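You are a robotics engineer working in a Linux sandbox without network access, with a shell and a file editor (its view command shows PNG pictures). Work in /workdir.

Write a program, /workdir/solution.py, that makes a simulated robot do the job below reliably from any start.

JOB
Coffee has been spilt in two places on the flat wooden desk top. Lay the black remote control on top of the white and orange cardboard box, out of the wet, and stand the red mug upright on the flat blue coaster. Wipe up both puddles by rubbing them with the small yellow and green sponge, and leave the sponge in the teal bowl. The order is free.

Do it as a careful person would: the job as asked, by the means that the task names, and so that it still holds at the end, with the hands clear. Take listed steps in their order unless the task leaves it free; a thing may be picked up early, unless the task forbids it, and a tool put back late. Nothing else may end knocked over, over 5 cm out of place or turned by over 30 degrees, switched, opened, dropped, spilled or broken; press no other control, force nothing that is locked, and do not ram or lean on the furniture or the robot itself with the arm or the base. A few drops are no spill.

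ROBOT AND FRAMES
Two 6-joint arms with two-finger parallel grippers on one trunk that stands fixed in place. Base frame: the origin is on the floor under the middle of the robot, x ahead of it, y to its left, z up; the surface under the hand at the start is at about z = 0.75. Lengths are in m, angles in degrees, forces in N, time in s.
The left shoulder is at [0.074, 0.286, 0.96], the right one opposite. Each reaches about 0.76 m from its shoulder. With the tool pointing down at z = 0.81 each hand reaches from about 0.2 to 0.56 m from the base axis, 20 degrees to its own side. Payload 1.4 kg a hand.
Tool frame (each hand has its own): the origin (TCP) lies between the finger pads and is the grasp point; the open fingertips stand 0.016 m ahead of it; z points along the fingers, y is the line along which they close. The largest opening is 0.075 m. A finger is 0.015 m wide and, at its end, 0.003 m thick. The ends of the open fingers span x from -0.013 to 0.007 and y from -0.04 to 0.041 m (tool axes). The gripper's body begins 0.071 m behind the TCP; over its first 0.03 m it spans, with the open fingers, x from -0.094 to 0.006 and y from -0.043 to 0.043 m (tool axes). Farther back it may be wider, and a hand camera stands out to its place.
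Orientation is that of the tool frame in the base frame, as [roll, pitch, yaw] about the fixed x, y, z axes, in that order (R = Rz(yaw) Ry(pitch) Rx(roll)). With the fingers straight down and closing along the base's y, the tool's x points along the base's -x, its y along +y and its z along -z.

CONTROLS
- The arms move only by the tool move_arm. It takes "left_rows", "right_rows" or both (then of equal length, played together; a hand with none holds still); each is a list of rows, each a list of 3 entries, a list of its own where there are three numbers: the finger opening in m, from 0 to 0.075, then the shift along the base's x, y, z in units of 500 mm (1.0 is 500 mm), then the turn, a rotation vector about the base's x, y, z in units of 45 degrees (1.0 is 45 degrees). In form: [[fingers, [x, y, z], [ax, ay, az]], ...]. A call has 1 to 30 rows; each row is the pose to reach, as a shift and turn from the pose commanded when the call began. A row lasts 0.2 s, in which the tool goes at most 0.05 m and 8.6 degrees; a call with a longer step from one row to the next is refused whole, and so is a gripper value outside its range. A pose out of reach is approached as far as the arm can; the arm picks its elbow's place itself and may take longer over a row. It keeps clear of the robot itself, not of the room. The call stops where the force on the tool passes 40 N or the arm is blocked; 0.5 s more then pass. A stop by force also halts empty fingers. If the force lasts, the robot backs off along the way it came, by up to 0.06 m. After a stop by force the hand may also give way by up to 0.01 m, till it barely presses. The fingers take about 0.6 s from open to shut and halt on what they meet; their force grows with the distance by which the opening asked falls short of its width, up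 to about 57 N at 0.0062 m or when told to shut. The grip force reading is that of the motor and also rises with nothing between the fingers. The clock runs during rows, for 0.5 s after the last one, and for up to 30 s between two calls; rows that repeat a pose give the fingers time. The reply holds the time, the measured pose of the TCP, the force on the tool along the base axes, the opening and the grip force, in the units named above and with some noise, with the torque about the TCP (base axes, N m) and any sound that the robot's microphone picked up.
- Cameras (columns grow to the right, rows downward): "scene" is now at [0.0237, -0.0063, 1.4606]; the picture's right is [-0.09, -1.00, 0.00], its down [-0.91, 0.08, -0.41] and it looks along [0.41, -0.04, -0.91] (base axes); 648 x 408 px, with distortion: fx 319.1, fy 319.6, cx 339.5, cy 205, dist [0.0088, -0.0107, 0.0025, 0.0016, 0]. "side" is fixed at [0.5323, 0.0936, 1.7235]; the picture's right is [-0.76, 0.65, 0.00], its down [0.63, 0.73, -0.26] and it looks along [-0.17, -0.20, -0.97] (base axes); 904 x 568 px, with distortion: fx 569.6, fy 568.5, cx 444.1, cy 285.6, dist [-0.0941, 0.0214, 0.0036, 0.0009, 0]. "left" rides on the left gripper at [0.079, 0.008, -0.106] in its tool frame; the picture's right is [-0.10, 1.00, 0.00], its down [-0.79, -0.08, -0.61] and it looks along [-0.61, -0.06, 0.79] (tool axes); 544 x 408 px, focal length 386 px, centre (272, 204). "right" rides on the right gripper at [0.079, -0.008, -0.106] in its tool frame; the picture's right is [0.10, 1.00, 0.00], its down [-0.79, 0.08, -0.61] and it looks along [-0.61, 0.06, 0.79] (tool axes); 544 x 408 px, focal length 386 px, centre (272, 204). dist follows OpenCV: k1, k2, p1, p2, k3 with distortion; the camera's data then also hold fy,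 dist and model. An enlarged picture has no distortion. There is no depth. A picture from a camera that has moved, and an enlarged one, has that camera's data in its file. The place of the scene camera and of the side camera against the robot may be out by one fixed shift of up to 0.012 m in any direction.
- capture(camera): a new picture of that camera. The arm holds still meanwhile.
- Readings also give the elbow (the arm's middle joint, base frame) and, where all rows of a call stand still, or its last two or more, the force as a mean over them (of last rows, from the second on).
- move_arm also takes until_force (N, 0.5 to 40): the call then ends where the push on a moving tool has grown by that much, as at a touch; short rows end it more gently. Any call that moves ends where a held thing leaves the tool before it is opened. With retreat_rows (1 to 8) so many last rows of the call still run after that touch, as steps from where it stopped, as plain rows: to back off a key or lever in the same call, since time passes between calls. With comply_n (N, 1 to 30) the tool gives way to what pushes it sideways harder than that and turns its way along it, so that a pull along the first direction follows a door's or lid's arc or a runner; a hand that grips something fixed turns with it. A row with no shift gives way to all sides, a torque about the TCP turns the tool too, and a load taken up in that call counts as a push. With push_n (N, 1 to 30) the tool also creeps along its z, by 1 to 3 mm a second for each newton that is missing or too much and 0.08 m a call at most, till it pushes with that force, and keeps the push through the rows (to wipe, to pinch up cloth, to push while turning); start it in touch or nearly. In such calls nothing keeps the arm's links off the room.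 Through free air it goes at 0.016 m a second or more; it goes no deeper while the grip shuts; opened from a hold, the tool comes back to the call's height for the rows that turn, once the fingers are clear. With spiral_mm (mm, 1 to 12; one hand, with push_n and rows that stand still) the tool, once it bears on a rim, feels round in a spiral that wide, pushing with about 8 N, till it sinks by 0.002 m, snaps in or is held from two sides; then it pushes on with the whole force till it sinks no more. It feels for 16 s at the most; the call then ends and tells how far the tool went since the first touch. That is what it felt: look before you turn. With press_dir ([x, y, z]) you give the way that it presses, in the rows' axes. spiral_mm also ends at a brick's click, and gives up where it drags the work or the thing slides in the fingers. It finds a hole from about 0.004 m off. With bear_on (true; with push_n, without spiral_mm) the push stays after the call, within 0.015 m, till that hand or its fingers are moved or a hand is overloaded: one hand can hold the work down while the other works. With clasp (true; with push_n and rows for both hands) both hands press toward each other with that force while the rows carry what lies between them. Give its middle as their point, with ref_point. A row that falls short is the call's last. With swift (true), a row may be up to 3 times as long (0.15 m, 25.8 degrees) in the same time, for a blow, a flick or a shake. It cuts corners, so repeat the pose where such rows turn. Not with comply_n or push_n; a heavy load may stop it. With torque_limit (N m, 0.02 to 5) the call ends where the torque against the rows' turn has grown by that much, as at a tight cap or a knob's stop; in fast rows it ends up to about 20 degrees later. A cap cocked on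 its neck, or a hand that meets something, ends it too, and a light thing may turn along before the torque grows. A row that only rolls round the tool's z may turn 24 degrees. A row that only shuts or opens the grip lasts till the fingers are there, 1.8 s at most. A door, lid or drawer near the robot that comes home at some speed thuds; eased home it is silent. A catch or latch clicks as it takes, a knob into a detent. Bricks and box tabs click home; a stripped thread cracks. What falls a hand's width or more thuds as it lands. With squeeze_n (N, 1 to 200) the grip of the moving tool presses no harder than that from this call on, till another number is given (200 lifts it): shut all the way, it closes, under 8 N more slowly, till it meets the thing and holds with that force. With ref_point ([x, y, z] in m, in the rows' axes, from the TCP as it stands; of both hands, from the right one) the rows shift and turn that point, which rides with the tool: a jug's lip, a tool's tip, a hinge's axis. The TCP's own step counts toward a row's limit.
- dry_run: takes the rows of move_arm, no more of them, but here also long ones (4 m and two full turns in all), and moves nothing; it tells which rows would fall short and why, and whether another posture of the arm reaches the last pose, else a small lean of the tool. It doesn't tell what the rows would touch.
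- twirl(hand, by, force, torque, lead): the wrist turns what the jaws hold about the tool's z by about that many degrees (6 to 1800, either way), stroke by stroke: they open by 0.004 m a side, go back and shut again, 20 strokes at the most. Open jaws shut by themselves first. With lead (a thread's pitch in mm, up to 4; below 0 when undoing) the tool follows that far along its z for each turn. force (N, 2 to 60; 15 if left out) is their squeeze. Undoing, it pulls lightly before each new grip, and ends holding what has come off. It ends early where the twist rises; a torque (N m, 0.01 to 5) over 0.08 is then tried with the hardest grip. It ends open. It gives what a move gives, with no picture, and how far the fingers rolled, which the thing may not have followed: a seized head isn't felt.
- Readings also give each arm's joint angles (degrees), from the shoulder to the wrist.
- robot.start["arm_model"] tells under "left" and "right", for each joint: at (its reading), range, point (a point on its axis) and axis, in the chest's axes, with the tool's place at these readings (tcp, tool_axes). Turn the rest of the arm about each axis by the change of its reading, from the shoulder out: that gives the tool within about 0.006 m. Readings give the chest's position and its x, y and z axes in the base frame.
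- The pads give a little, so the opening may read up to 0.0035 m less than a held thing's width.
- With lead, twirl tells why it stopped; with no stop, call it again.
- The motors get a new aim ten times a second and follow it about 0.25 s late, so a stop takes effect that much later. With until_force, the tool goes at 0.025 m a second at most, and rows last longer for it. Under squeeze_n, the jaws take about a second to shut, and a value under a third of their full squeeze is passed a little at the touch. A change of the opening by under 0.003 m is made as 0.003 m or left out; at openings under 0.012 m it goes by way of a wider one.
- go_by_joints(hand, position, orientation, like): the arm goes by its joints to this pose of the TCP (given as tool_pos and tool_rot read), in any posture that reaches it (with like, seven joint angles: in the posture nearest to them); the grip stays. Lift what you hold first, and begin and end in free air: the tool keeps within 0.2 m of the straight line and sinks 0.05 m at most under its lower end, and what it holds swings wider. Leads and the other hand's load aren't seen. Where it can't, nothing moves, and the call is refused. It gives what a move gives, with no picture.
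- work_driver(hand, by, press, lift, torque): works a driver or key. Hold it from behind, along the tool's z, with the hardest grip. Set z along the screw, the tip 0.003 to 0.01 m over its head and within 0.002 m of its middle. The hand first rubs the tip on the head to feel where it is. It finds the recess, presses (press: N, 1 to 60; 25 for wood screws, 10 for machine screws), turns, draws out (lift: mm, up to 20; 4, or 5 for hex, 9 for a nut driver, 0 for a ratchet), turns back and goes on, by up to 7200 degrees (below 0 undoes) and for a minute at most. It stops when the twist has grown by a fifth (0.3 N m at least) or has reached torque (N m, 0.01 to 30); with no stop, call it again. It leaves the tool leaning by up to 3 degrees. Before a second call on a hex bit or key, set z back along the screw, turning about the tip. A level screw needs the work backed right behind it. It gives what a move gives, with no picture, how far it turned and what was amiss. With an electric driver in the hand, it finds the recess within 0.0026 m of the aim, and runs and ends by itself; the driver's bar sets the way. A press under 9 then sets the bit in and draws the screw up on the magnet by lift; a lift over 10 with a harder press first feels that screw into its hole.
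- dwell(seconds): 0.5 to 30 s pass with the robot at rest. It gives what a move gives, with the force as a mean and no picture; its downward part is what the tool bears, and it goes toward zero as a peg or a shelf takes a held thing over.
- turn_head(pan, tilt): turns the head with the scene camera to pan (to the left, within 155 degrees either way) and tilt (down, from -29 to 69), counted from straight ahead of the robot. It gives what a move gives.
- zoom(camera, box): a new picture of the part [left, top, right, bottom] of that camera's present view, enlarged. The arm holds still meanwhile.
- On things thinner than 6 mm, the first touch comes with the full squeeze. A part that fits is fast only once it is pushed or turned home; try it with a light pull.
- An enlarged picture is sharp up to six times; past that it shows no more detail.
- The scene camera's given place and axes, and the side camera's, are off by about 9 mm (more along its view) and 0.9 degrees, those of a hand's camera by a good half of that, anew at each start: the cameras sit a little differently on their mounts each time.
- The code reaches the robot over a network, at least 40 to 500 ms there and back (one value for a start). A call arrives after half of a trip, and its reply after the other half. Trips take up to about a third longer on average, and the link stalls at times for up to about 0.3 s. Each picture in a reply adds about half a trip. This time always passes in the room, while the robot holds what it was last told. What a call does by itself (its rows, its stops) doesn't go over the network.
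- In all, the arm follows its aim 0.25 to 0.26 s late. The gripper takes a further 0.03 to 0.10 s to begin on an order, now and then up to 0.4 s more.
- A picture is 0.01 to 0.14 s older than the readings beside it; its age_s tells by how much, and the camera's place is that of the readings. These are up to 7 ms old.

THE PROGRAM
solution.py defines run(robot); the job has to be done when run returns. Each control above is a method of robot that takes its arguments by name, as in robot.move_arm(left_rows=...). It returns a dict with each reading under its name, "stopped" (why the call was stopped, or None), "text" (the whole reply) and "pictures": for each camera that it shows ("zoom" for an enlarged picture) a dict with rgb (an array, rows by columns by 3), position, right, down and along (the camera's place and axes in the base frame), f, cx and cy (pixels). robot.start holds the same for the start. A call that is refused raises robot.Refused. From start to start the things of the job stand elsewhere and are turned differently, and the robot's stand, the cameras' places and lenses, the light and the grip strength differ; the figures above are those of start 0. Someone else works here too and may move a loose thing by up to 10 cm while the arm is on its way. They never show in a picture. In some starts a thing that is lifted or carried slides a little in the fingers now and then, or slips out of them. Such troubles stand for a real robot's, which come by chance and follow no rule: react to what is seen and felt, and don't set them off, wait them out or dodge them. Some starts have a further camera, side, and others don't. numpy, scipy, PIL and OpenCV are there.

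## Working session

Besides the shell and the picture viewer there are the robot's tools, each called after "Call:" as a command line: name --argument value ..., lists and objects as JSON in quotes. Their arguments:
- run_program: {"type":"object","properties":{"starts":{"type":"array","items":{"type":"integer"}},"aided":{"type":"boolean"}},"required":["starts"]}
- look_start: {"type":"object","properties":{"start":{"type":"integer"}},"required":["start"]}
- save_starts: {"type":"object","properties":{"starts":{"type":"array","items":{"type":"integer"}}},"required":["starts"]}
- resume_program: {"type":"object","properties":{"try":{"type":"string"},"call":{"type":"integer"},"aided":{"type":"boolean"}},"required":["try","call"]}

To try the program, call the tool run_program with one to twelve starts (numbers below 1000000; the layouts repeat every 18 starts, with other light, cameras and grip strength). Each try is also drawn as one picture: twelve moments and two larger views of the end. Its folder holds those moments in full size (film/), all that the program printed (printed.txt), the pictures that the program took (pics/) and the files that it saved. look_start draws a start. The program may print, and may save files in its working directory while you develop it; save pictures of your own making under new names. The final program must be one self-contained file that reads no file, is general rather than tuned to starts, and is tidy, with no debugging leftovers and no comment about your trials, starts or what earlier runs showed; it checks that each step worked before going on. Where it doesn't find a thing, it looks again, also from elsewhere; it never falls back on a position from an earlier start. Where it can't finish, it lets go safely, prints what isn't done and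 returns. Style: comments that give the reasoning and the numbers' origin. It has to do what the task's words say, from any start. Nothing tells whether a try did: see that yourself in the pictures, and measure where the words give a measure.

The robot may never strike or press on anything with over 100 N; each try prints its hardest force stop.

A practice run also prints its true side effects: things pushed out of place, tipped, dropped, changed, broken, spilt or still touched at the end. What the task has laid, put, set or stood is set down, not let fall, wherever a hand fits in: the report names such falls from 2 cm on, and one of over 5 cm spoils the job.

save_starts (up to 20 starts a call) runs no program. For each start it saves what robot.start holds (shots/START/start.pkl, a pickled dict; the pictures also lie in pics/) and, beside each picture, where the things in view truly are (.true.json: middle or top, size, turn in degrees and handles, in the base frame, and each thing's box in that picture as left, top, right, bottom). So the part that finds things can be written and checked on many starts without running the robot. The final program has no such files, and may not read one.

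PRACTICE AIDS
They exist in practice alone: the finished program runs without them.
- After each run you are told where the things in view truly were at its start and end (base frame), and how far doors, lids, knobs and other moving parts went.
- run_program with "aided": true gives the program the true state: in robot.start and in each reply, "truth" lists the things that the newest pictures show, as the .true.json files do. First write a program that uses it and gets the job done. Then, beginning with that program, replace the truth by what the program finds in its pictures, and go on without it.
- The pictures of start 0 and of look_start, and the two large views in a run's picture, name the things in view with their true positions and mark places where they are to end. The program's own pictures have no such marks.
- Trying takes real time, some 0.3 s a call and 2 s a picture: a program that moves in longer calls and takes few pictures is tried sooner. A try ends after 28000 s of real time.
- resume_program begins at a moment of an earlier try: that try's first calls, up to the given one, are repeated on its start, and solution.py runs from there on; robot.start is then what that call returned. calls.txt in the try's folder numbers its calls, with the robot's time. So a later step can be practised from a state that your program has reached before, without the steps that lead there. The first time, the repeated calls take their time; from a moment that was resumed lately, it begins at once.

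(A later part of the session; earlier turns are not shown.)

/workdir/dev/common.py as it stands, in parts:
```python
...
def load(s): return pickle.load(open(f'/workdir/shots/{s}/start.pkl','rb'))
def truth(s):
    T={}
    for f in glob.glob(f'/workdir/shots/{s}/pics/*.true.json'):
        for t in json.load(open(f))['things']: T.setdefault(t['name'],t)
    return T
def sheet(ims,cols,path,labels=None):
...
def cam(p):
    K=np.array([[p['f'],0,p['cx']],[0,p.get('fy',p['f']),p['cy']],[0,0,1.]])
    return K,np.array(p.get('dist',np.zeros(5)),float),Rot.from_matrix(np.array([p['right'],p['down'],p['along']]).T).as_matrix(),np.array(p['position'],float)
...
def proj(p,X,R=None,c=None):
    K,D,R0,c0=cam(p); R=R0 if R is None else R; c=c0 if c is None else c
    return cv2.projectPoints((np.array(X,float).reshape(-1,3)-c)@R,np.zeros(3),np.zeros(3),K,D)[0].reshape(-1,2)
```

Call:
run_program --starts '[0]' --aided true

```text
start 0: the program ran to its end; ended at 78 s after 89 calls; force stops 0; side effects: sponge was laid on the spill, not wiped over it; picture: runs/004_start0/film.png
truly, at the start (base frame, m): remote control middle [0.49, -0.05, 0.76], turned -90.0 degrees; thermal box middle [0.48, 0.12, 0.783], turned -90.0 degrees; mug middle [0.349, 0.097, 0.8], turned -83.0 degrees; printed coaster middle [0.625, 0.105, 0.76], turned 37.0 degrees; sponge middle [0.354, -0.278, 0.766]; food bowl middle [0.508, -0.328, 0.771], turned -167.0 degrees; remote control dimmer key middle [0.485, -0.059, 0.771], slid to -0.0 (shut 0.0, open 0.002); remote control brighter key middle [0.51, -0.041, 0.771], slid to -0.0 (shut 0.0, open 0.002); remote control input key middle [0.535, -0.059, 0.771], slid to -0.0 (shut 0.0, open 0.002); remote control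 power key middle [0.558, -0.041, 0.771], slid to -0.0 (shut 0.0, open 0.002); lower boom arm middle [0.65, -0.456, 1.029], turned to -0.0 degrees (shut -25.0, open 20.0); black keyboard mute key middle [0.45, 0.322, 0.774], slid to -0.0 (shut 0.0, open 0.004); leather wallet middle [0.663, -0.137, 0.757]; black keyboard number pad enter key middle [0.469, 0.322, 0.774], slid to -0.0 (shut 0.0, open 0.004); black keyboard number pad dot key middle [0.45, 0.341, 0.774], slid to -0.0 (shut 0.0, open 0.004); upper boom arm middle [0.648, -0.168, 1.251], turned to -0.0 degrees (shut -20.0, open 45.0)
truly, at the end (base frame, m): remote control middle [0.48, 0.119, 0.823], turned -179.0 degrees; thermal box middle [0.48, 0.12, 0.783], turned -90.0 degrees; mug middle [0.638, 0.089, 0.814], turned -59.0 degrees; printed coaster middle [0.625, 0.105, 0.76], turned 37.0 degrees; sponge middle [0.314, -0.245, 0.766]; food bowl middle [0.508, -0.328, 0.771], turned -167.0 degrees; gamepad right stick middle [0.352, 0.448, 0.799], turned to 0.0 degrees (shut -20.0, open 20.0); gamepad left stick middle [0.343, 0.491, 0.799], turned to 0.0 degrees (shut -20.0, open 20.0); gamepad two key middle [0.375, 0.424, 0.79], slid to -0.0 (shut 0.0, open 0.002); gamepad one key middle [0.38, 0.439, 0.79], slid to -0.0 (shut 0.0, open 0.002); gamepad pause key middle [0.374, 0.475, 0.791], slid to -0.0 (shut 0.0, open 0.002); gamepad middle [0.341, 0.469, 0.773], turned -78.0 degrees; gamepad cross key middle [0.36, 0.518, 0.791], slid to -0.0 (shut 0.0, open 0.002); black keyboard left key middle [0.448, 0.417, 0.774], slid to -0.0 (shut 0.0, open 0.004); black keyboard right ctrl key middle [0.447, 0.436, 0.774], slid to -0.0 (shut 0.0, open 0.004); black keyboard down key middle [0.448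, 0.398, 0.774], slid to -0.0 (shut 0.0, open 0.004)
truly, parts that move: remote control dimmer key slides from 0 (shut) to 2 (open) mm: -0 at the start, -0 to -0 on the way, -0 at the end; remote control brighter key slides from 0 (shut) to 2 (open) mm: -0 at the start, -0 to -0 on the way, -0 at the end; remote control input key slides from 0 (shut) to 2 (open) mm: -0 at the start, -0 to -0 on the way, -0 at the end; remote control power key slides from 0 (shut) to 2 (open) mm: -0 at the start, -0 to -0 on the way, -0 at the end; lower boom arm turns from -25 (shut) to 20 (open) degrees: -0 at the start, -0 to -0 on the way, -0 at the end; black keyboard mute key slides from 0 (shut) to 4 (open) mm: -0 at the start, -0 to -0 on the way, -0 at the end; black keyboard number pad enter key slides from 0 (shut) to 4 (open) mm: -0 at the start, -0 to -0 on the way, -0 at the end; black keyboard number pad dot key slides from 0 (shut) to 4 (open) mm: -0 at the start, -0 to -0 on the way, -0 at the end
-1.9] [-0.7  0.2 -0.4] F [-1.8, -0.7, -1.7] w 0.0695 0.1  55.2 
done [('remote control', [0.48, 0.119, 0.823], -179.0, 0), ('mug', [0.638, 0.089, 0.814], -59.0, 0), ('sponge', [0.354, -0.278, 0.766], None, None)]
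right [ 0.3151 -0.3095  0.874 ] err [ 0.3 -2.8  2.7] [-0.2 -0.2 -0.7] F [0.7, -0.9, 1.5] w 0.075 0.1  58.1 
right [ 0.354 -0.278  0.814] err [-1.9 -0.5  1.6] [ 0.3 -0.2 -0.2] F [-1.6, -1.1, 2.5] w 0.075 0.1  59.4 
right [ 0.3559 -0.2775  0.8124] err [-4.8 -1.  -0.2] [ 0.3  0.4 -0.1] F [-3.9, 0.0, 0.5] w 0.075 0.0  60.2 
right [ 0.3588 -0.277   0.8142] err [-2.2 -0.8  0.3] [ 0.3 -0.1 -0.1] F [-2.5, -0.9, 0.6] w 0.075 0.0  61.1 
right [ 0.3588 -0.277   0.7742] err [3.4 2.6 5.4] [ 1.  -0.4 -0. ] F [-0.1, -0.2, 4.6] w 0.075 0.0  62.4 
right [ 0.3506 -0.2806  0.7686] err [1.7 4.3 3. ] [ 0.9 -0.   0. ] F [-0.2, 1.7, 2.5] w 0.075 0.0  63.2 
right [ 0.3523 -0.2823  0.771 ] err [0.1 3.2 0.5] [ 0.5 -0.1 -0. ] F [-0.3, 1.3, 1.1] w 0.075 0.0  64.0 
right [ 0.3523 -0.2823  0.771 ] err [0.2 2.7 0.5] [ 0.5 -0.1  0.1] F [-0.6, 1.1, 0.3] w 0.045 0.0  65.5 
shut [('remote control', [0.48, 0.119, 0.823], -179.0, 0), ('mug', [0.638, 0.089, 0.814], -59.0, 0), ('sponge', [0.344, -0.278, 0.783], None, None)]
right [ 0.354 -0.278  0.824] err [-2.   0.3 -4.6] [0.3 0.4 0. ] F [0.9, -1.2, -1.3] w 0.045 0.1  66.8 
right [ 0.335 -0.145  0.814] err [-4.9 -0.6 -1.7] [-0.1  0.2  0.3] F [-4.7, -3.2, 0.7] w 0.045 0.0  68.5 
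over [('remote control', [0.48, 0.119, 0.823], -179.0, 0), ('mug', [0.638, 0.089, 0.814], -59.0, 0), ('sponge', [0.314, -0.245, 0.766], None, None)]
right [ 0.335 -0.145  0.774] err [1.2 2.1 2.2] [ 0.3 -0.4  0.1] F [-0.2, 0.4, 1.9] w 0.045 0.0  70.2 
right [ 0.335 -0.145  0.764] err [2.2 2.7 3.7] [ 0.3 -0.5  0.1] F [0.3, -0.2, 2.7] w 0.045 0.0  71.2 
right [ 0.335 -0.145  0.754] err [ 2.5  2.7 12.9] [ 0.7 -0.3  0.1] F [-6.5, -2.9, 15.0] w 0.0448 0.0  72.2 
down [('remote control', [0.48, 0.119, 0.823], -179.0, 0), ('mug', [0.638, 0.089, 0.814], -59.0, 0), ('sponge', [0.314, -0.245, 0.766], None, None)]
right [ 0.335 -0.065  0.754] err [ -1. -65.  17.] [-15.3  -0.8  -1. ] F [-5.9, -16.2, 22.7] w 0.0437 0.0  74.2 
right [ 0.335 -0.065  0.854] err [-1.5 -5.9 -6.2] [-1.2  0.3  0.2] F [0.3, -0.2, -3.5] w 0.045 0.1  75.7 
right [ 0.3 -0.3  0.9] err [ 0.1  0.  -1.7] [-0.3  0.5 -0.2] F [0.5, 0.9, -1.8] w 0.045 0.1  78.3 
wiped [('remote control', [0.48, 0.119, 0.823], -179.0, 0), ('mug', [0.638, 0.089, 0.814], -59.0, 0), ('sponge', [0.314, -0.245, 0.766], None, None)]
```

```bash
cd /workdir; head -48 runs/004_start0/printed.txt | sed "s/('remote control', \[0.49, -0.05, 0.76\], -90.0, 0), //; s/, ('sponge', \[0.354, -0.278, 0.766\], None, None)//" | cut -c1-150; python3 - <<'E'
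import sys; sys.path.insert(0,'dev')
from common import *
log=pickle.load(open('runs/004_start0/log.pkl','rb'))
ims=[(i,t,list(r['pictures'].values())[0]['rgb']) for i,(t,l,r) in enumerate(log)]
sel=[0,1,2,3,6,9,11,12,15,16,17,22,25,26,27,28,29,30,31,32]
sheet([cv2.resize(ims[i][2],None,fx=.62,fy=.62,interpolation=cv2.INTER_AREA) for i in sel],5,'dev/a.png',[f'{i} {ims[i][1]}' for i in sel])
E
```

```text
right [ 0.22 -0.42  1.  ] err [ 1.2 -0.5 -2.5] [ 0.   0.4 -0.1] F [2.6, -2.7, 0.6] w 0.075 0.1  2.3 
left [0.375  0.1399 0.958 ] err [ 0.3  0.4 -1.5] [0.3 0.2 0. ] F [4.9, -2.9, 1.8] w 0.05 0.0  5.7 
left [0.3467 0.1682 0.888 ] err [ 1.4 -0.   0.8] [0.3 0.1 0.4] F [5.9, -3.2, 0.7] w 0.05 0.1  7.4 
left [0.375  0.1399 0.878 ] err [-3.9  0.3 -1.1] [ 0.   0.4 -0.2] F [-4.4, 3.4, 0.5] w 0.05 0.0  8.5 
left [0.3789 0.1397 0.8791] err [-3.7 -0.3 -0.1] [-0.1  0.1 -0.2] F [-5.2, 2.5, 0.2] w 0.05 0.0  9.3 
left [0.3789 0.1397 0.8391] err [ 0.7 -1.2  3.8] [-0.2 -0.2 -0.1] F [-0.2, 0.1, 2.4] w 0.05 0.1  10.6 
left [0.3743 0.1411 0.8342] err [ 0.4 -1.3  4.1] [-0.2 -0.2 -0.1] F [0.3, -0.3, 2.3] w 0.05 0.1  11.4 
pre [('mug', [0.349, 0.097, 0.8], -83.0, 0)]
left [0.3743 0.1411 0.8342] err [ 0.7 -1.4  4. ] [-0.  -0.6 -0.3] F [0.9, 0.2, 0.7] w 0.0078 57.3  13.3 
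shut [('mug', [0.349, 0.097, 0.801], -83.0, 0)]
left [0.375  0.1399 0.928 ] err [-10.8   7.1 -19. ] [2.  3.2 0.3] F [0.2, 0.4, -6.4] w 0.0078 56.8  15.5 
lift [('mug', [0.336, 0.105, 0.87], -82.0, 4)]
left [0.6405 0.1387 0.927 ] err [-12.8   2.9 -17.9] [ 1.7  3.3 -0.6] F [-14.0, 3.1, -5.3] w 0.0078 56.8  19.2 
over [('mug', [0.619, 0.092, 0.869], -58.0, 4)]
left [0.6405 0.1387 0.877 ] err [-11.8   2.6 -13.4] [ 1.8  3.3 -0.4] F [1.5, -0.9, -0.4] w 0.0078 57.2  21.1 
left [0.6522 0.1362 0.8854] err [-12.4   2.7 -21.2] [ 1.8  3.6 -0.4] F [-10.5, 2.1, -3.7] w 0.0078 57.2  21.8 
left [0.6529 0.136  0.8932] err [-12.    3.1 -23.4] [ 1.9  3.8 -0.4] F [1.8, -0.7, -3.7] w 0.0078 56.6  22.6 
low [('mug', [0.632, 0.09, 0.829], -58.0, 5)]
left [0.6529 0.136  0.8882] err [-11.5   2.7 -18.4] [ 1.8  3.6 -0.4] F [-0.3, 0.1, -1.5] w 0.0078 57.3  23.5 
left [0.6529 0.136  0.8832] err [-11.4   2.3 -15.9] [ 1.7  3.3 -0.5] F [1.9, -0.6, -0.9] w 0.0078 57.0  24.3 
left [0.6529 0.136  0.8782] err [-11.8   2.5 -14.3] [ 1.8  3.2 -0.4] F [0.1, -0.3, -1.1] w 0.0078 57.4  25.1 
left [0.6529 0.136  0.8732] err [-12.    2.5 -13.8] [ 1.8  3.2 -0.4] F [-0.8, -0.1, -1.1] w 0.0078 57.6  25.9 
left [0.6529 0.136  0.8682] err [-11.3   2.6 -12.8] [ 1.7  3.  -0.3] F [-1.9, 0.4, 1.1] w 0.0078 56.9  26.7 
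left [0.6529 0.136  0.8632] err [-8.7  1.4 -8.3] [ 1.5  2.2 -0.3] F [1.0, -1.2, 0.4] w 0.0076 56.9  27.5 
left [0.6529 0.136  0.8582] err [-5.9  1.2 -3.7] [ 1.2  1.5 -0.3] F [0.9, 0.0, -0.5] w 0.0076 56.8  28.3 
down [('mug', [0.64, 0.088, 0.815], -58.0, 2)]
left [0.6529 0.136  0.8582] err [-1.7 -0.9 -0.1] [ 0.5  0.2 -0.2] F [-2.1, 0.2, 0.6] w 0.0446 0.0  29.8 
open [('mug', [0.638, 0.089, 0.814], -59.0, 0)]
left [0.6529 0.136  0.9182] err [ -0.7  -0.8 -12.1] [ 0.6  0.8 -0.3] F [-2.6, 0.1, -3.1] w 0.0446 0.0  31.3 
away [('mug', [0.638, 0.089, 0.814], -59.0, 0)]
left [0.42 0.   0.92] err [-1.3 -1.4  0.4] [-0.4 -0.  -0.2] F [-7.0, 6.5, -3.0] w 0.0747 0.1  33.9 
left [ 0.45  -0.05   0.849] err [-2.9  2.1  3. ] [ 0.   0.3 -0.1] F [-5.8, 7.4, -0.4] w 0.0747 0.0  35.4 
left [ 0.49  -0.05   0.809] err [-1.3 -1.6  7.6] [-0.1 -0.6  0.2] F [-3.2, 3.6, 1.1] w 0.0747 0.0  36.5 
left [ 0.4913 -0.0484  0.8014] err [ 0.5 -4.3 11.4] [-0.4 -1.1  0.1] F [-1.1, -0.8, 1.9] w 0.0747 0.0  37.3 
left [ 0.4895 -0.0457  0.7976] err [-0.7 -2.1  3.8] [ 0.2 -0.5  0.2] F [0.4, -2.2, 1.1] w 0.0747 0.0  38.1 
left [ 0.4895 -0.0457  0.7576] err [ 2.1 -3.6 10.6] [-0.3 -1.   0.2] F [-5.0, 3.2, 3.7] w 0.0747 0.1  39.4 
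left [ 0.4895 -0.0457  0.7576] err [ 1.6  2.2 10. ] [ 0.9 -0.6  0.1] F [-1.2, 0.6, 3.0] w 0.0416 56.7  40.8 
shut [('remote control', [0.49, -0.043, 0.76], -89.0, 0), ('mug', [0.638, 0.089, 0.814], -59.0, 0)]
left [ 0.49  -0.05   0.869] err [ -2.5   7.2 -16.9] [ 1.9  1.4 -0. ] F [-0.8, 0.7, -3.8] w 0.0416 56.5  42.8 
lift [('remote control', [0.486, -0.043, 0.843], -89.0, 2), ('mug', [0.638, 0.089, 0.814], -59.0, 0)]
left [0.48  0.12  0.872] err [-2.5  1.  -6.2] [0.8 0.7 0.2] F [-3.5, 1.0, -2.1] w 0.0416 57.1  46.4 
over [('remote control', [0.475, 0.123, 0.859], -179.0, 2), ('mug', [0.638, 0.089, 0.814], -59.0, 0)]
left [0.48  0.12  0.817] err [ 2.4 -3.2 12.5] [-0.8 -1.  -0. ] F [-1.9, 0.9, 4.0] w 0.0416 56.3  48.4 
left [0.48  0.12  0.817] err [ 6.8 -4.1 12.9] [-0.8 -2.1 -0.1] F [-1.2, 0.3, 3.9] w 0.0695 0.1  49.6 
left [0.48  0.12  0.932] err [-1.1 -1.1 -8.1] [ 0.3  1.  -0.2] F [-5.4, 1.7, -2.6] w 0.0695 0.0  51.0 
left [0.25 0.42 1.  ] err [ 0.1 -2.2 -1.9] [-0.7  0.2 -0.4] F [-1.8, -0.7, -1.7] w 0.0695 0.1  55.2 
done [('remote control', [0.48, 0.119, 0.823], -179.0, 0), ('mug', [0.638, 0.089, 0.814], -59.0, 0)]
right [ 0.3151 -0.3095  0.874 ] err [ 0.3 -2.8  2.7] [-0.2 -0.2 -0.7] F [0.7, -0.9, 1.5] w 0.075 0.1  58.1 
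```

View /workdir/dev/a.png

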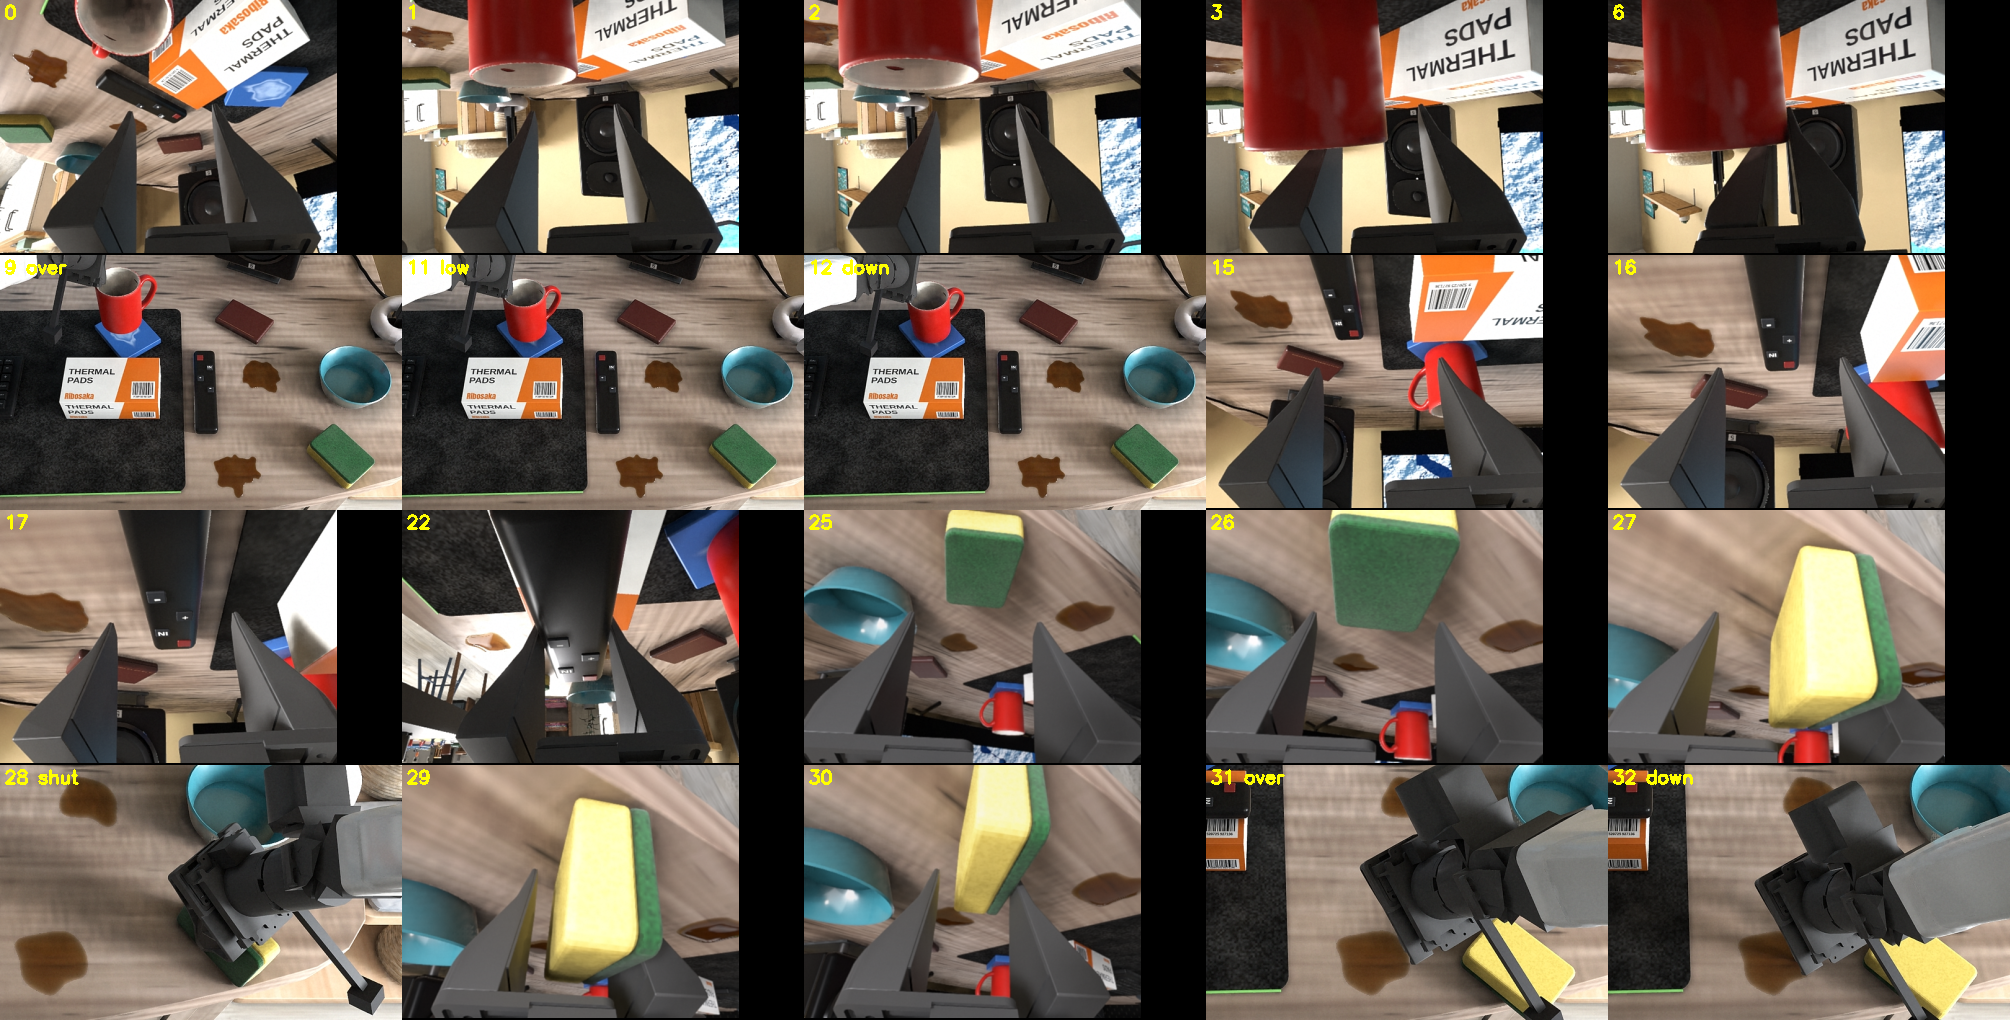

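```bash
cd /workdir; python3 - <<'E'
import sys; sys.path.insert(0,'dev')
from common import *
ims=[]
for s,c in [(0,'right'),(1,'right'),(2,'right'),(5,'right'),(0,'left'),(4,'left')]:
    d=load(s); p=d['pictures'][c]
    t=np.array(d[c+'_tool_pos']); R=Rot.from_euler('xyz',d[c+'_tool_rot'],degrees=True).as_matrix()
    print(c,R.T@(p['position']-t),R.T@p['right'],R.T@p['along'])
    im=cv2.resize(p['rgb'][130:330,80:480],None,fx=2,fy=2,interpolation=cv2.INTER_CUBIC); im=(255*(im/255.)**0.6).astype(np.uint8)
    for sg in(-1,1):
        inner=[(-0.005,sg*.0375,.016),(-0.022,sg*.0375,0),(-0.042,sg*.0375,-.02)]
        outer=[(.004,sg*.0405,.016),(.006,sg*.043,0),(.006,sg*.0465,-.01),(.006,sg*.0555,-.03)]
        for L,col in((inner,(255,0,255)),(outer,(0,255,0))):
            uv=(proj(p,np.array(L)@R.T+t)-(80,130))*2
            for q in uv: cv2.circle(im,tuple(int(v) for v in q),2,col,-1)
    ims.append(im)
sheet(ims,2,'dev/a.png')
E
```

```text
right [ 0.0799 -0.0075 -0.107 ] [ 0.0966  0.9953 -0.    ] [-0.609   0.0591  0.791 ]
right [ 0.0791 -0.0081 -0.1068] [0.0987 0.9951 0.0014] [-0.609   0.0593  0.7909]
right [ 0.0789 -0.0081 -0.1068] [ 0.0995  0.995  -0.0008] [-0.6094  0.0615  0.7905]
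right [ 0.0799 -0.0081 -0.1068] [ 0.0972  0.9954 -0.0001] [-0.6091  0.0595  0.7909]
left [ 0.0786  0.0077 -0.1071] [-0.0979  0.9952 -0.0001] [-0.6091 -0.0597  0.7908]
left [ 0.0788  0.0082 -0.107 ] [-0.0979  0.9953  0.0003] [-0.6079 -0.06    0.7918]
```

View /workdir/dev/a.png

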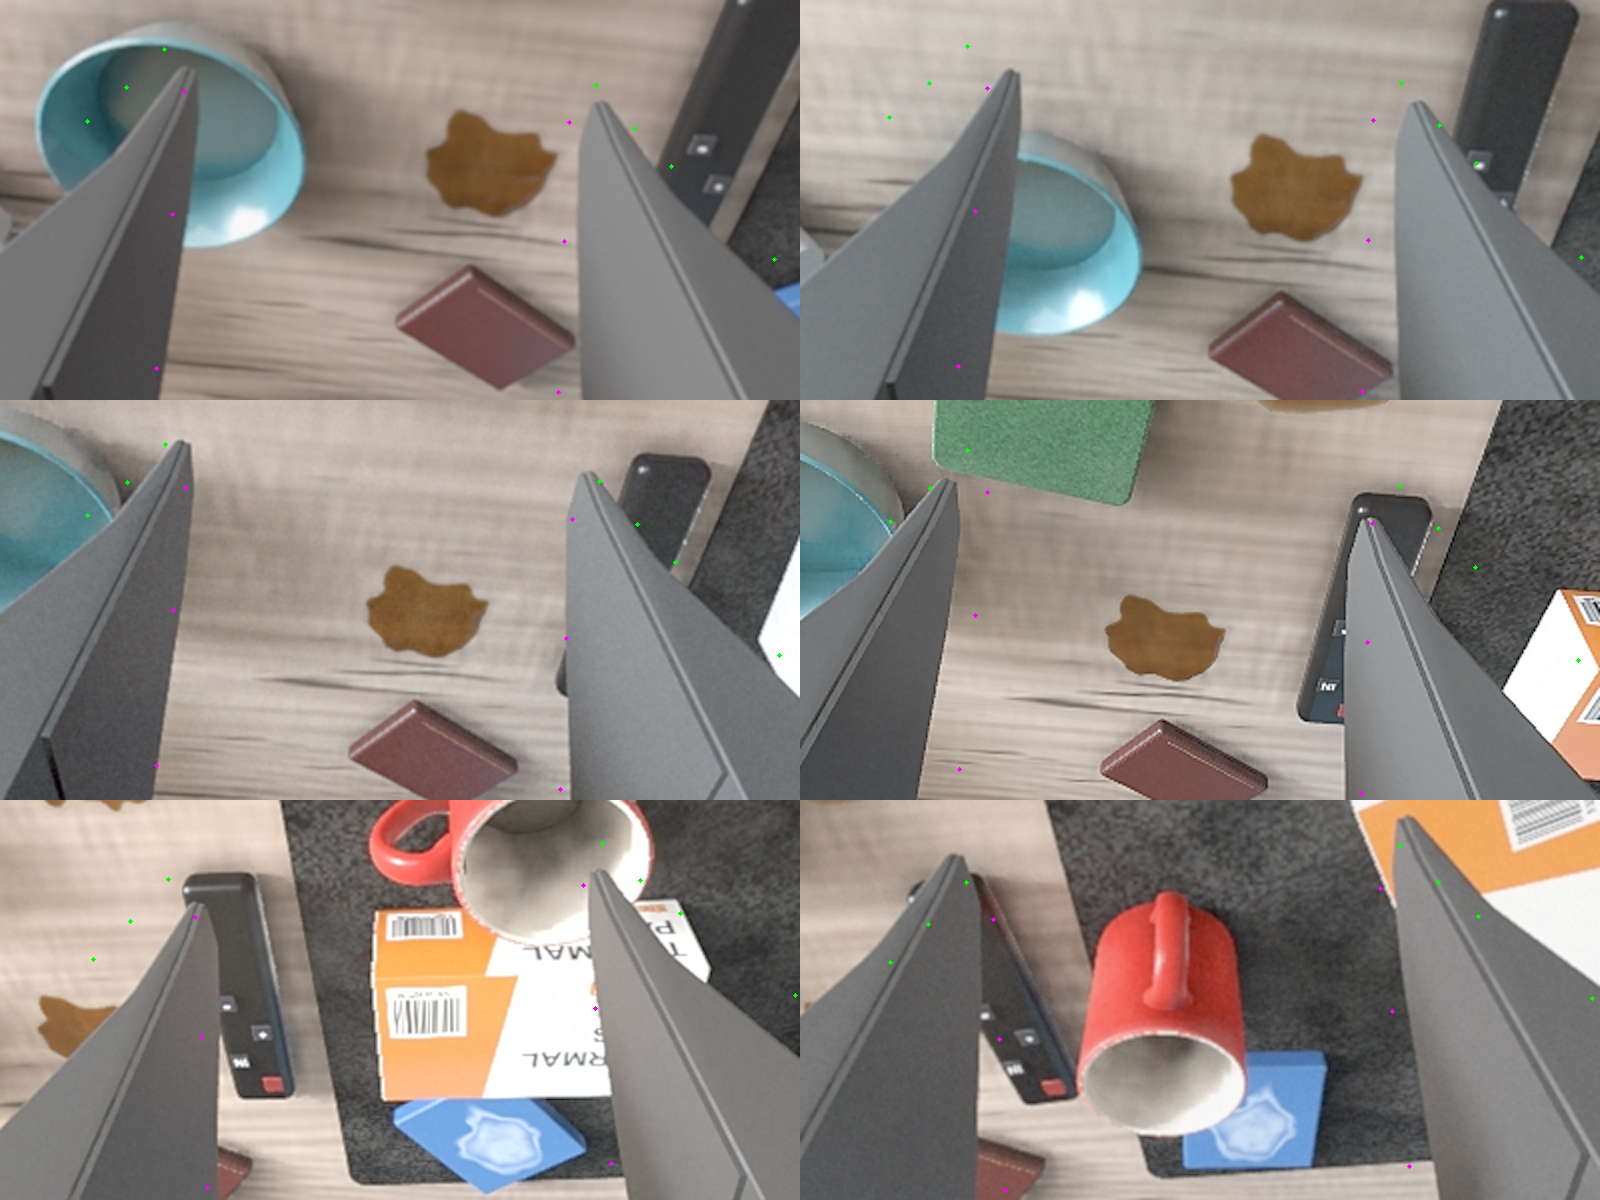

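```bash
cd /workdir; cat > dev/fingerfit.py <<'E'
import sys; sys.path.insert(0,'/workdir/dev')
from common import *
from scipy.ndimage import map_coordinates
ZS=np.array([0.016,0.008,0.0,-0.01,-0.02,-0.03,-0.04])
def curves(m,w=0.075):
    inner,outer=m[:7],m[7:14]
    out=[]
    z=np.linspace(0.015,-0.038,24); zi=np.linspace(0.014,-0.022,20)
    for sg in(-1,1):
        out.append(np.c_[np.interp(-zi,-ZS,inner),0*zi+sg*w/2,zi])
        out.append(np.c_[np.interp(-z,[-.016,0,.04],[0.004,0.006,.006]),sg*(w/2+np.interp(-z,-ZS,outer)),z])
        out.append(np.array([[0.003,sg*(w/2+.0008),m[14]],[0.003,sg*(w/2+.002),m[14]]]))
    return out
class Pic:
    def __init__(s,p,t,R):
        s.p=p; K,D,Rc,c=cam(p); s.A=Rc.T@R; s.b=Rc.T@(t-c)
        g=cv2.GaussianBlur(np.log(p['rgb'].astype(np.float32)+12),(0,0),1.0)
        s.gx=cv2.Sobel(g,cv2.CV_32F,1,0)/8; s.gy=cv2.Sobel(g,cv2.CV_32F,0,1)/8
    def pr(s,X,e):
        Y=(X@s.A.T+s.b+e[...,None,:3])
        if e.shape[-1]==6: Y=Y@Rot.from_rotvec(e[3:]).as_matrix().T
        return Y[...,:2]/Y[...,2:]*s.p['f']+(s.p['cx']-.5,s.p['cy']-.5)
    def nrm(s,C,e):
        N=[]
        for c in C:
            t=np.gradient(s.pr(c,e),axis=0); t/=np.linalg.norm(t,axis=1)[:,None]; N.append(np.c_[-t[:,1],t[:,0]])
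        return np.vstack(N)
    def edge(s,uv,n):
        u=np.clip(np.rint(uv[...,0]).astype(int),0,543); v=np.clip(np.rint(uv[...,1]).astype(int),0,407)
        return np.linalg.norm(s.gx[v,u]*n[...,:1]+s.gy[v,u]*n[...,1:],axis=-1)
pics=[]
for s in range(18):
    d=load(s)
    for c in('left','right'):
        pics.append(Pic(d['pictures'][c],np.array(d[c+'_tool_pos']),Rot.from_euler('xyz',d[c+'_tool_rot'],degrees=True).as_matrix()))
m=np.array([-.005,-.0135,-.022,-.032,-.042,-.055,-.07, .003,.004,.006,.009,.0135,.018,.025,.016])
g=np.arange(-.012,.0121,.0008); G=np.stack(np.meshgrid(g,g,g[::2]),-1).reshape(-1,3)
for it in range(5):
    C=curves(m); X=np.vstack(C); E=[];obs=[]
    for P in pics:
        n=P.nrm(C,np.zeros(3))
        if it<3:
            sc=np.minimum(P.edge(P.pr(X,G),n),0.12).mean(1); e=np.r_[G[sc.argmax()],0,0,0]
        else: e=Eprev[len(E)]
        uv=P.pr(X,e); k=np.arange(-4,4.1,1.0 ); cand=uv[None]+k[:,None,None]*n[None]
        st=P.edge(cand,n[None])*np.exp(-k[:,None]**2/50); b=st.argmax(0)
        obs.append((cand[b,np.arange(len(X))],n,np.minimum(st.max(0)/.1,1))); E.append(e)
    def res(v):
        X=np.vstack(curves(v[:15])); r=[(v[:15]-m)*100,[(v[14]-.016)*1e4]]
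        for i,P in enumerate(pics):
            e=v[15+6*i:21+6*i]; q,n,w=obs[i]
            d=((P.pr(X,e)-q)*n).sum(1)*w; r+= [d/np.sqrt(1+d*d/1.5)*.7,e/np.r_[[.004]*3,[.008]*3]]
        return np.concatenate(r)
    v=least_squares(res,np.r_[m,np.ravel(E)],x_scale=.001,max_nfev=8); m=v.x[:15]; Eprev=v.x[15:].reshape(-1,6)
    print(v.cost,m*1000)
print(np.c_[Eprev[:,:3]*1000,np.degrees(Eprev[:,3:])].mean(0),np.c_[Eprev[:,:3]*1000,np.degrees(Eprev[:,3:])].std(0),np.abs(Eprev[:,:3]).max(0))
ims=[]
for P,e in zip(pics,Eprev):
    im=(255*(P.p['rgb']/255.)**0.6).astype(np.uint8)
    for q in P.pr(np.vstack(curves(m)),e): cv2.circle(im,tuple(int(round(v)) for v in q),1,(255,0,255),-1)
    ims.append(im[130:330,100:440])
sheet(ims[:30],5,'/workdir/dev/a.png')
E
time python3 dev/fingerfit.py
```

```text
439.1428052263886 [ -6.9099 -14.5897 -19.9281 -26.1212 -32.296  -39.5093 -70.       2.0778   5.5405   5.8868   8.6725  12.8713  16.6845  22.6152  15.9482]
328.31631218396586 [ -6.8165 -14.5846 -20.4642 -26.6732 -33.3132 -38.9217 -70.       2.3775   5.0098   5.404    7.3737  11.6244  15.6268  19.5153  15.9669]
293.7061689121199 [ -6.4521 -13.8778 -20.2147 -26.5058 -33.0774 -38.4938 -70.       3.5297   4.3531   5.048    6.6601  10.5842  14.7953  18.924   16.0022]
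258.5614344500471 [ -5.3013 -12.9572 -19.5933 -25.9072 -32.4515 -38.5997 -70.       2.8717   3.5505   4.3845   5.6964   9.2099  13.4909  17.5895  16.0475]
258.0694640049868 [ -4.6301 -12.5809 -19.3481 -25.7114 -32.2461 -38.5104 -70.       2.6665   3.3233   4.1612   5.4805   8.745   13.0469  17.1843  16.0389]
[ 0.5702 -0.5681 -0.2852  0.0243  0.0108  0.0114] [2.8461 2.7334 5.546  0.17   0.1277 0.2614] [0.0069 0.0061 0.0142]
real	0m34.993s
user	0m41.716s
sys	0m2.039s
```

View /workdir/dev/a.png

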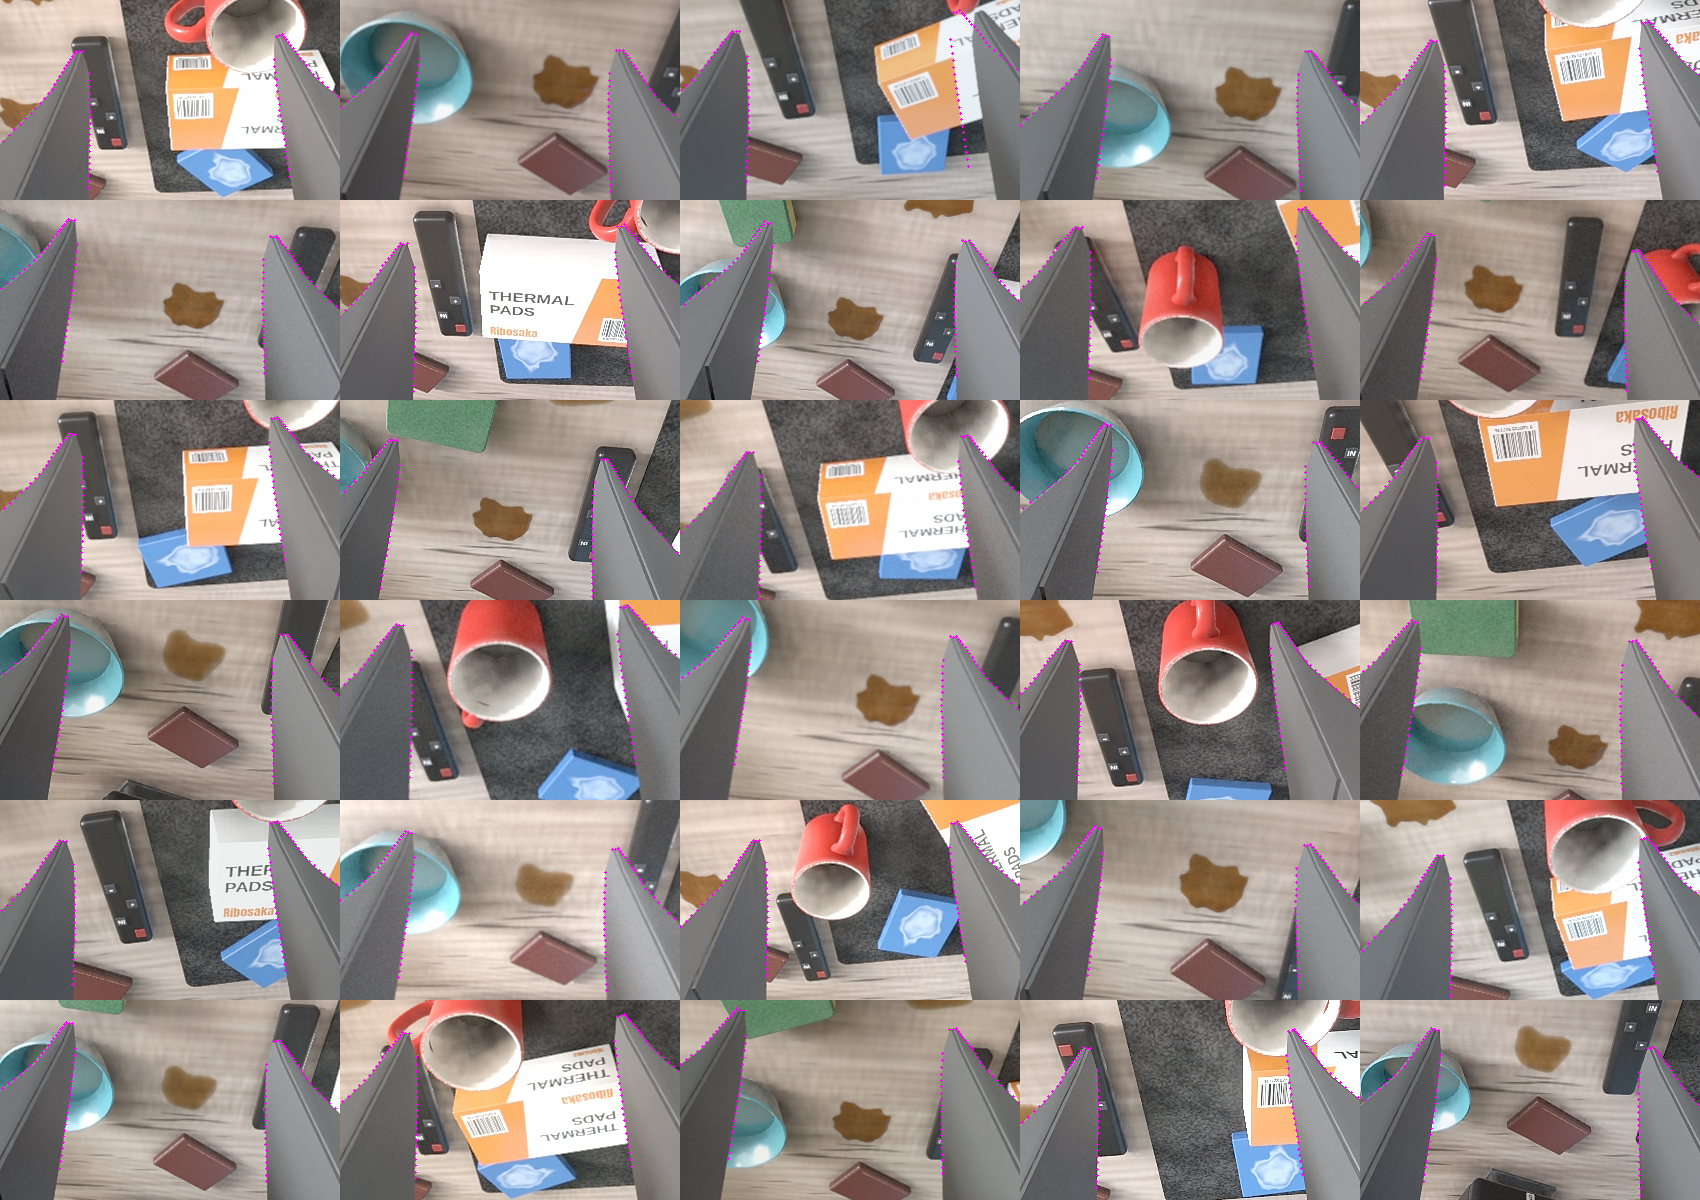

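```bash
cd /workdir; mkdir -p src; cat > dev/colstat.py <<'E'
import sys; sys.path.insert(0,'/workdir/dev')
from common import *
def masks(rgb):
    h,s,v=cv2.split(cv2.cvtColor(cv2.GaussianBlur(rgb.astype(np.float32)/255,(0,0),0.8),cv2.COLOR_RGB2HSV))
    return h,s,v
for s in range(18):
    d=load(s); T=truth(s); p=d['pictures']['side']; h,S,v=masks(p['rgb'])
    out=[]
    for cam_ in ('scene','right','left'):
        h,S,v=masks(d['pictures'][cam_]['rgb'])
        for n,m in [('mug',((h<12)|(h>345))&(S>.66)&(v>.2)),('or',(h>15)&(h<45)&(S>.6)&(v>.72)),('pud',(h>15)&(h<42)&(S>.55)&(v<.65)&(v>.15)),('grn',(h>95)&(h<160)&(S>.35)&(v>.12)),('teal',(h>170)&(h<202)&(S>.3)&(v>.2)),('blu',(h>203)&(h<235)&(S>.45)&(v>.3))]:
            m=cv2.erode(m.astype(np.uint8),np.ones((5,5)))>0
            if (cam_,n) in [('scene','mug'),('scene','pud'),('right','pud'),('right','grn'),('right','teal'),('left','blu'),('left','or'),('left','mug')]:
                out.append('%s%s %3d %.2f %.2f'%(cam_[0],n,np.median((h[m]+30)%360-30),np.median(S[m]),np.median(v[m])) if m.sum()>5 else ' '*18)
    print('%2d'%s,'|'.join(out))
E
python3 dev/colstat.py
```

```text
 0 smug   2 0.84 0.74|spud  26 0.80 0.27|rpud  25 0.80 0.28|rgrn 131 0.43 0.34|rteal 191 0.56 0.33|lmug   3 0.81 0.93|lor  27 0.74 1.00|lblu 215 0.68 0.85
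 1 smug   3 0.86 0.56|spud  27 0.79 0.22|rpud  26 0.75 0.23|rgrn 139 0.48 0.34|rteal 191 0.55 0.38|lmug   2 0.82 0.81|lor  26 0.64 0.84|lblu 215 0.72 0.74
 2 smug   2 0.85 0.67|spud  26 0.77 0.25|rpud  27 0.73 0.30|rgrn 136 0.44 0.37|rteal 191 0.56 0.33|lmug   2 0.83 0.65|lor  24 0.75 0.96|lblu 216 0.70 0.82
 3 smug   2 0.85 0.68|spud  26 0.80 0.26|rpud  26 0.76 0.32|rgrn 136 0.42 0.41|rteal 192 0.59 0.65|lmug   2 0.81 0.86|lor  24 0.75 1.00|lblu 216 0.68 0.81
 4                   |spud  27 0.71 0.33|rpud  26 0.74 0.31|rgrn 128 0.42 0.35|rteal 188 0.51 0.32|lmug   2 0.85 0.71|lor  25 0.78 0.92|lblu 215 0.69 0.74
 5 smug   3 0.84 0.59|spud  27 0.72 0.32|rpud  28 0.73 0.34|rgrn 135 0.42 0.38|rteal 190 0.56 0.34|lmug   2 0.84 0.80|lor  25 0.73 1.00|lblu 215 0.68 0.84
 6 smug   2 0.84 0.67|spud  28 0.74 0.23|rpud  27 0.69 0.31|rgrn 134 0.43 0.40|rteal 191 0.58 0.36|lmug   2 0.81 0.86|lor  25 0.75 0.99|lblu 215 0.69 0.79
 7 smug   3 0.89 0.58|spud  25 0.82 0.20|rpud  25 0.77 0.27|rgrn 129 0.43 0.33|rteal 189 0.56 0.36|lmug   3 0.84 0.44|lor  24 0.78 0.91|lblu 215 0.68 0.69
 8 smug   2 0.84 0.68|spud  29 0.72 0.25|rpud  27 0.72 0.33|rgrn 132 0.43 0.40|rteal 189 0.54 0.35|lmug   2 0.85 0.63|lor  25 0.81 0.91|lblu 215 0.70 0.82
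 9 smug   2 0.86 0.72|spud  24 0.82 0.30|rpud  25 0.81 0.33|rgrn 129 0.40 0.37|rteal 190 0.53 0.36|lmug   2 0.84 0.83|lor  22 0.78 0.87|lblu 216 0.69 0.80
10 smug   2 0.85 0.64|spud  25 0.80 0.24|rpud  25 0.73 0.37|rgrn 133 0.42 0.48|rteal 191 0.56 0.53|lmug   2 0.82 0.72|lor  25 0.79 0.84|lblu 215 0.70 0.71
11 smug   2 0.86 0.64|spud  26 0.77 0.20|rpud  27 0.69 0.24|rgrn 135 0.46 0.35|rteal 190 0.54 0.36|lmug   2 0.84 0.79|lor  26 0.78 1.00|lblu 214 0.69 0.86
12 smug   3 0.85 0.75|spud  26 0.79 0.30|rpud  26 0.74 0.34|rgrn 134 0.44 0.41|rteal 190 0.55 0.40|lmug   2 0.81 0.71|lor  28 0.71 1.00|lblu 215 0.71 0.86
13 smug   3 0.83 0.65|spud  28 0.80 0.27|rpud  28 0.78 0.30|rgrn 128 0.42 0.34|rteal 186 0.55 0.38|lmug   3 0.82 0.60|lor  26 0.70 1.00|lblu 214 0.66 0.79
14 smug   2 0.86 0.59|spud  27 0.73 0.23|rpud  27 0.71 0.29|rgrn 135 0.44 0.36|rteal 191 0.58 0.38|lmug   2 0.83 0.81|lor  25 0.68 0.99|lblu 214 0.69 0.89
15 smug   3 0.82 0.69|spud  27 0.78 0.28|rpud  26 0.79 0.32|rgrn 124 0.40 0.38|rteal 184 0.50 0.29|lmug   3 0.80 0.57|lor  24 0.76 0.93|lblu 214 0.69 0.79
16 smug   2 0.85 0.69|spud  28 0.75 0.25|rpud  27 0.77 0.32|rgrn 134 0.42 0.36|rteal 191 0.58 0.31|lmug   2 0.86 0.66|lor  23 0.78 0.89|lblu 215 0.68 0.77
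17 smug   3 0.82 0.72|spud  26 0.72 0.35|rpud  26 0.74 0.35|rgrn 127 0.40 0.37|rteal 189 0.58 0.27|lmug   3 0.81 0.74|lor  23 0.81 0.93|lblu 215 0.68 0.78
```

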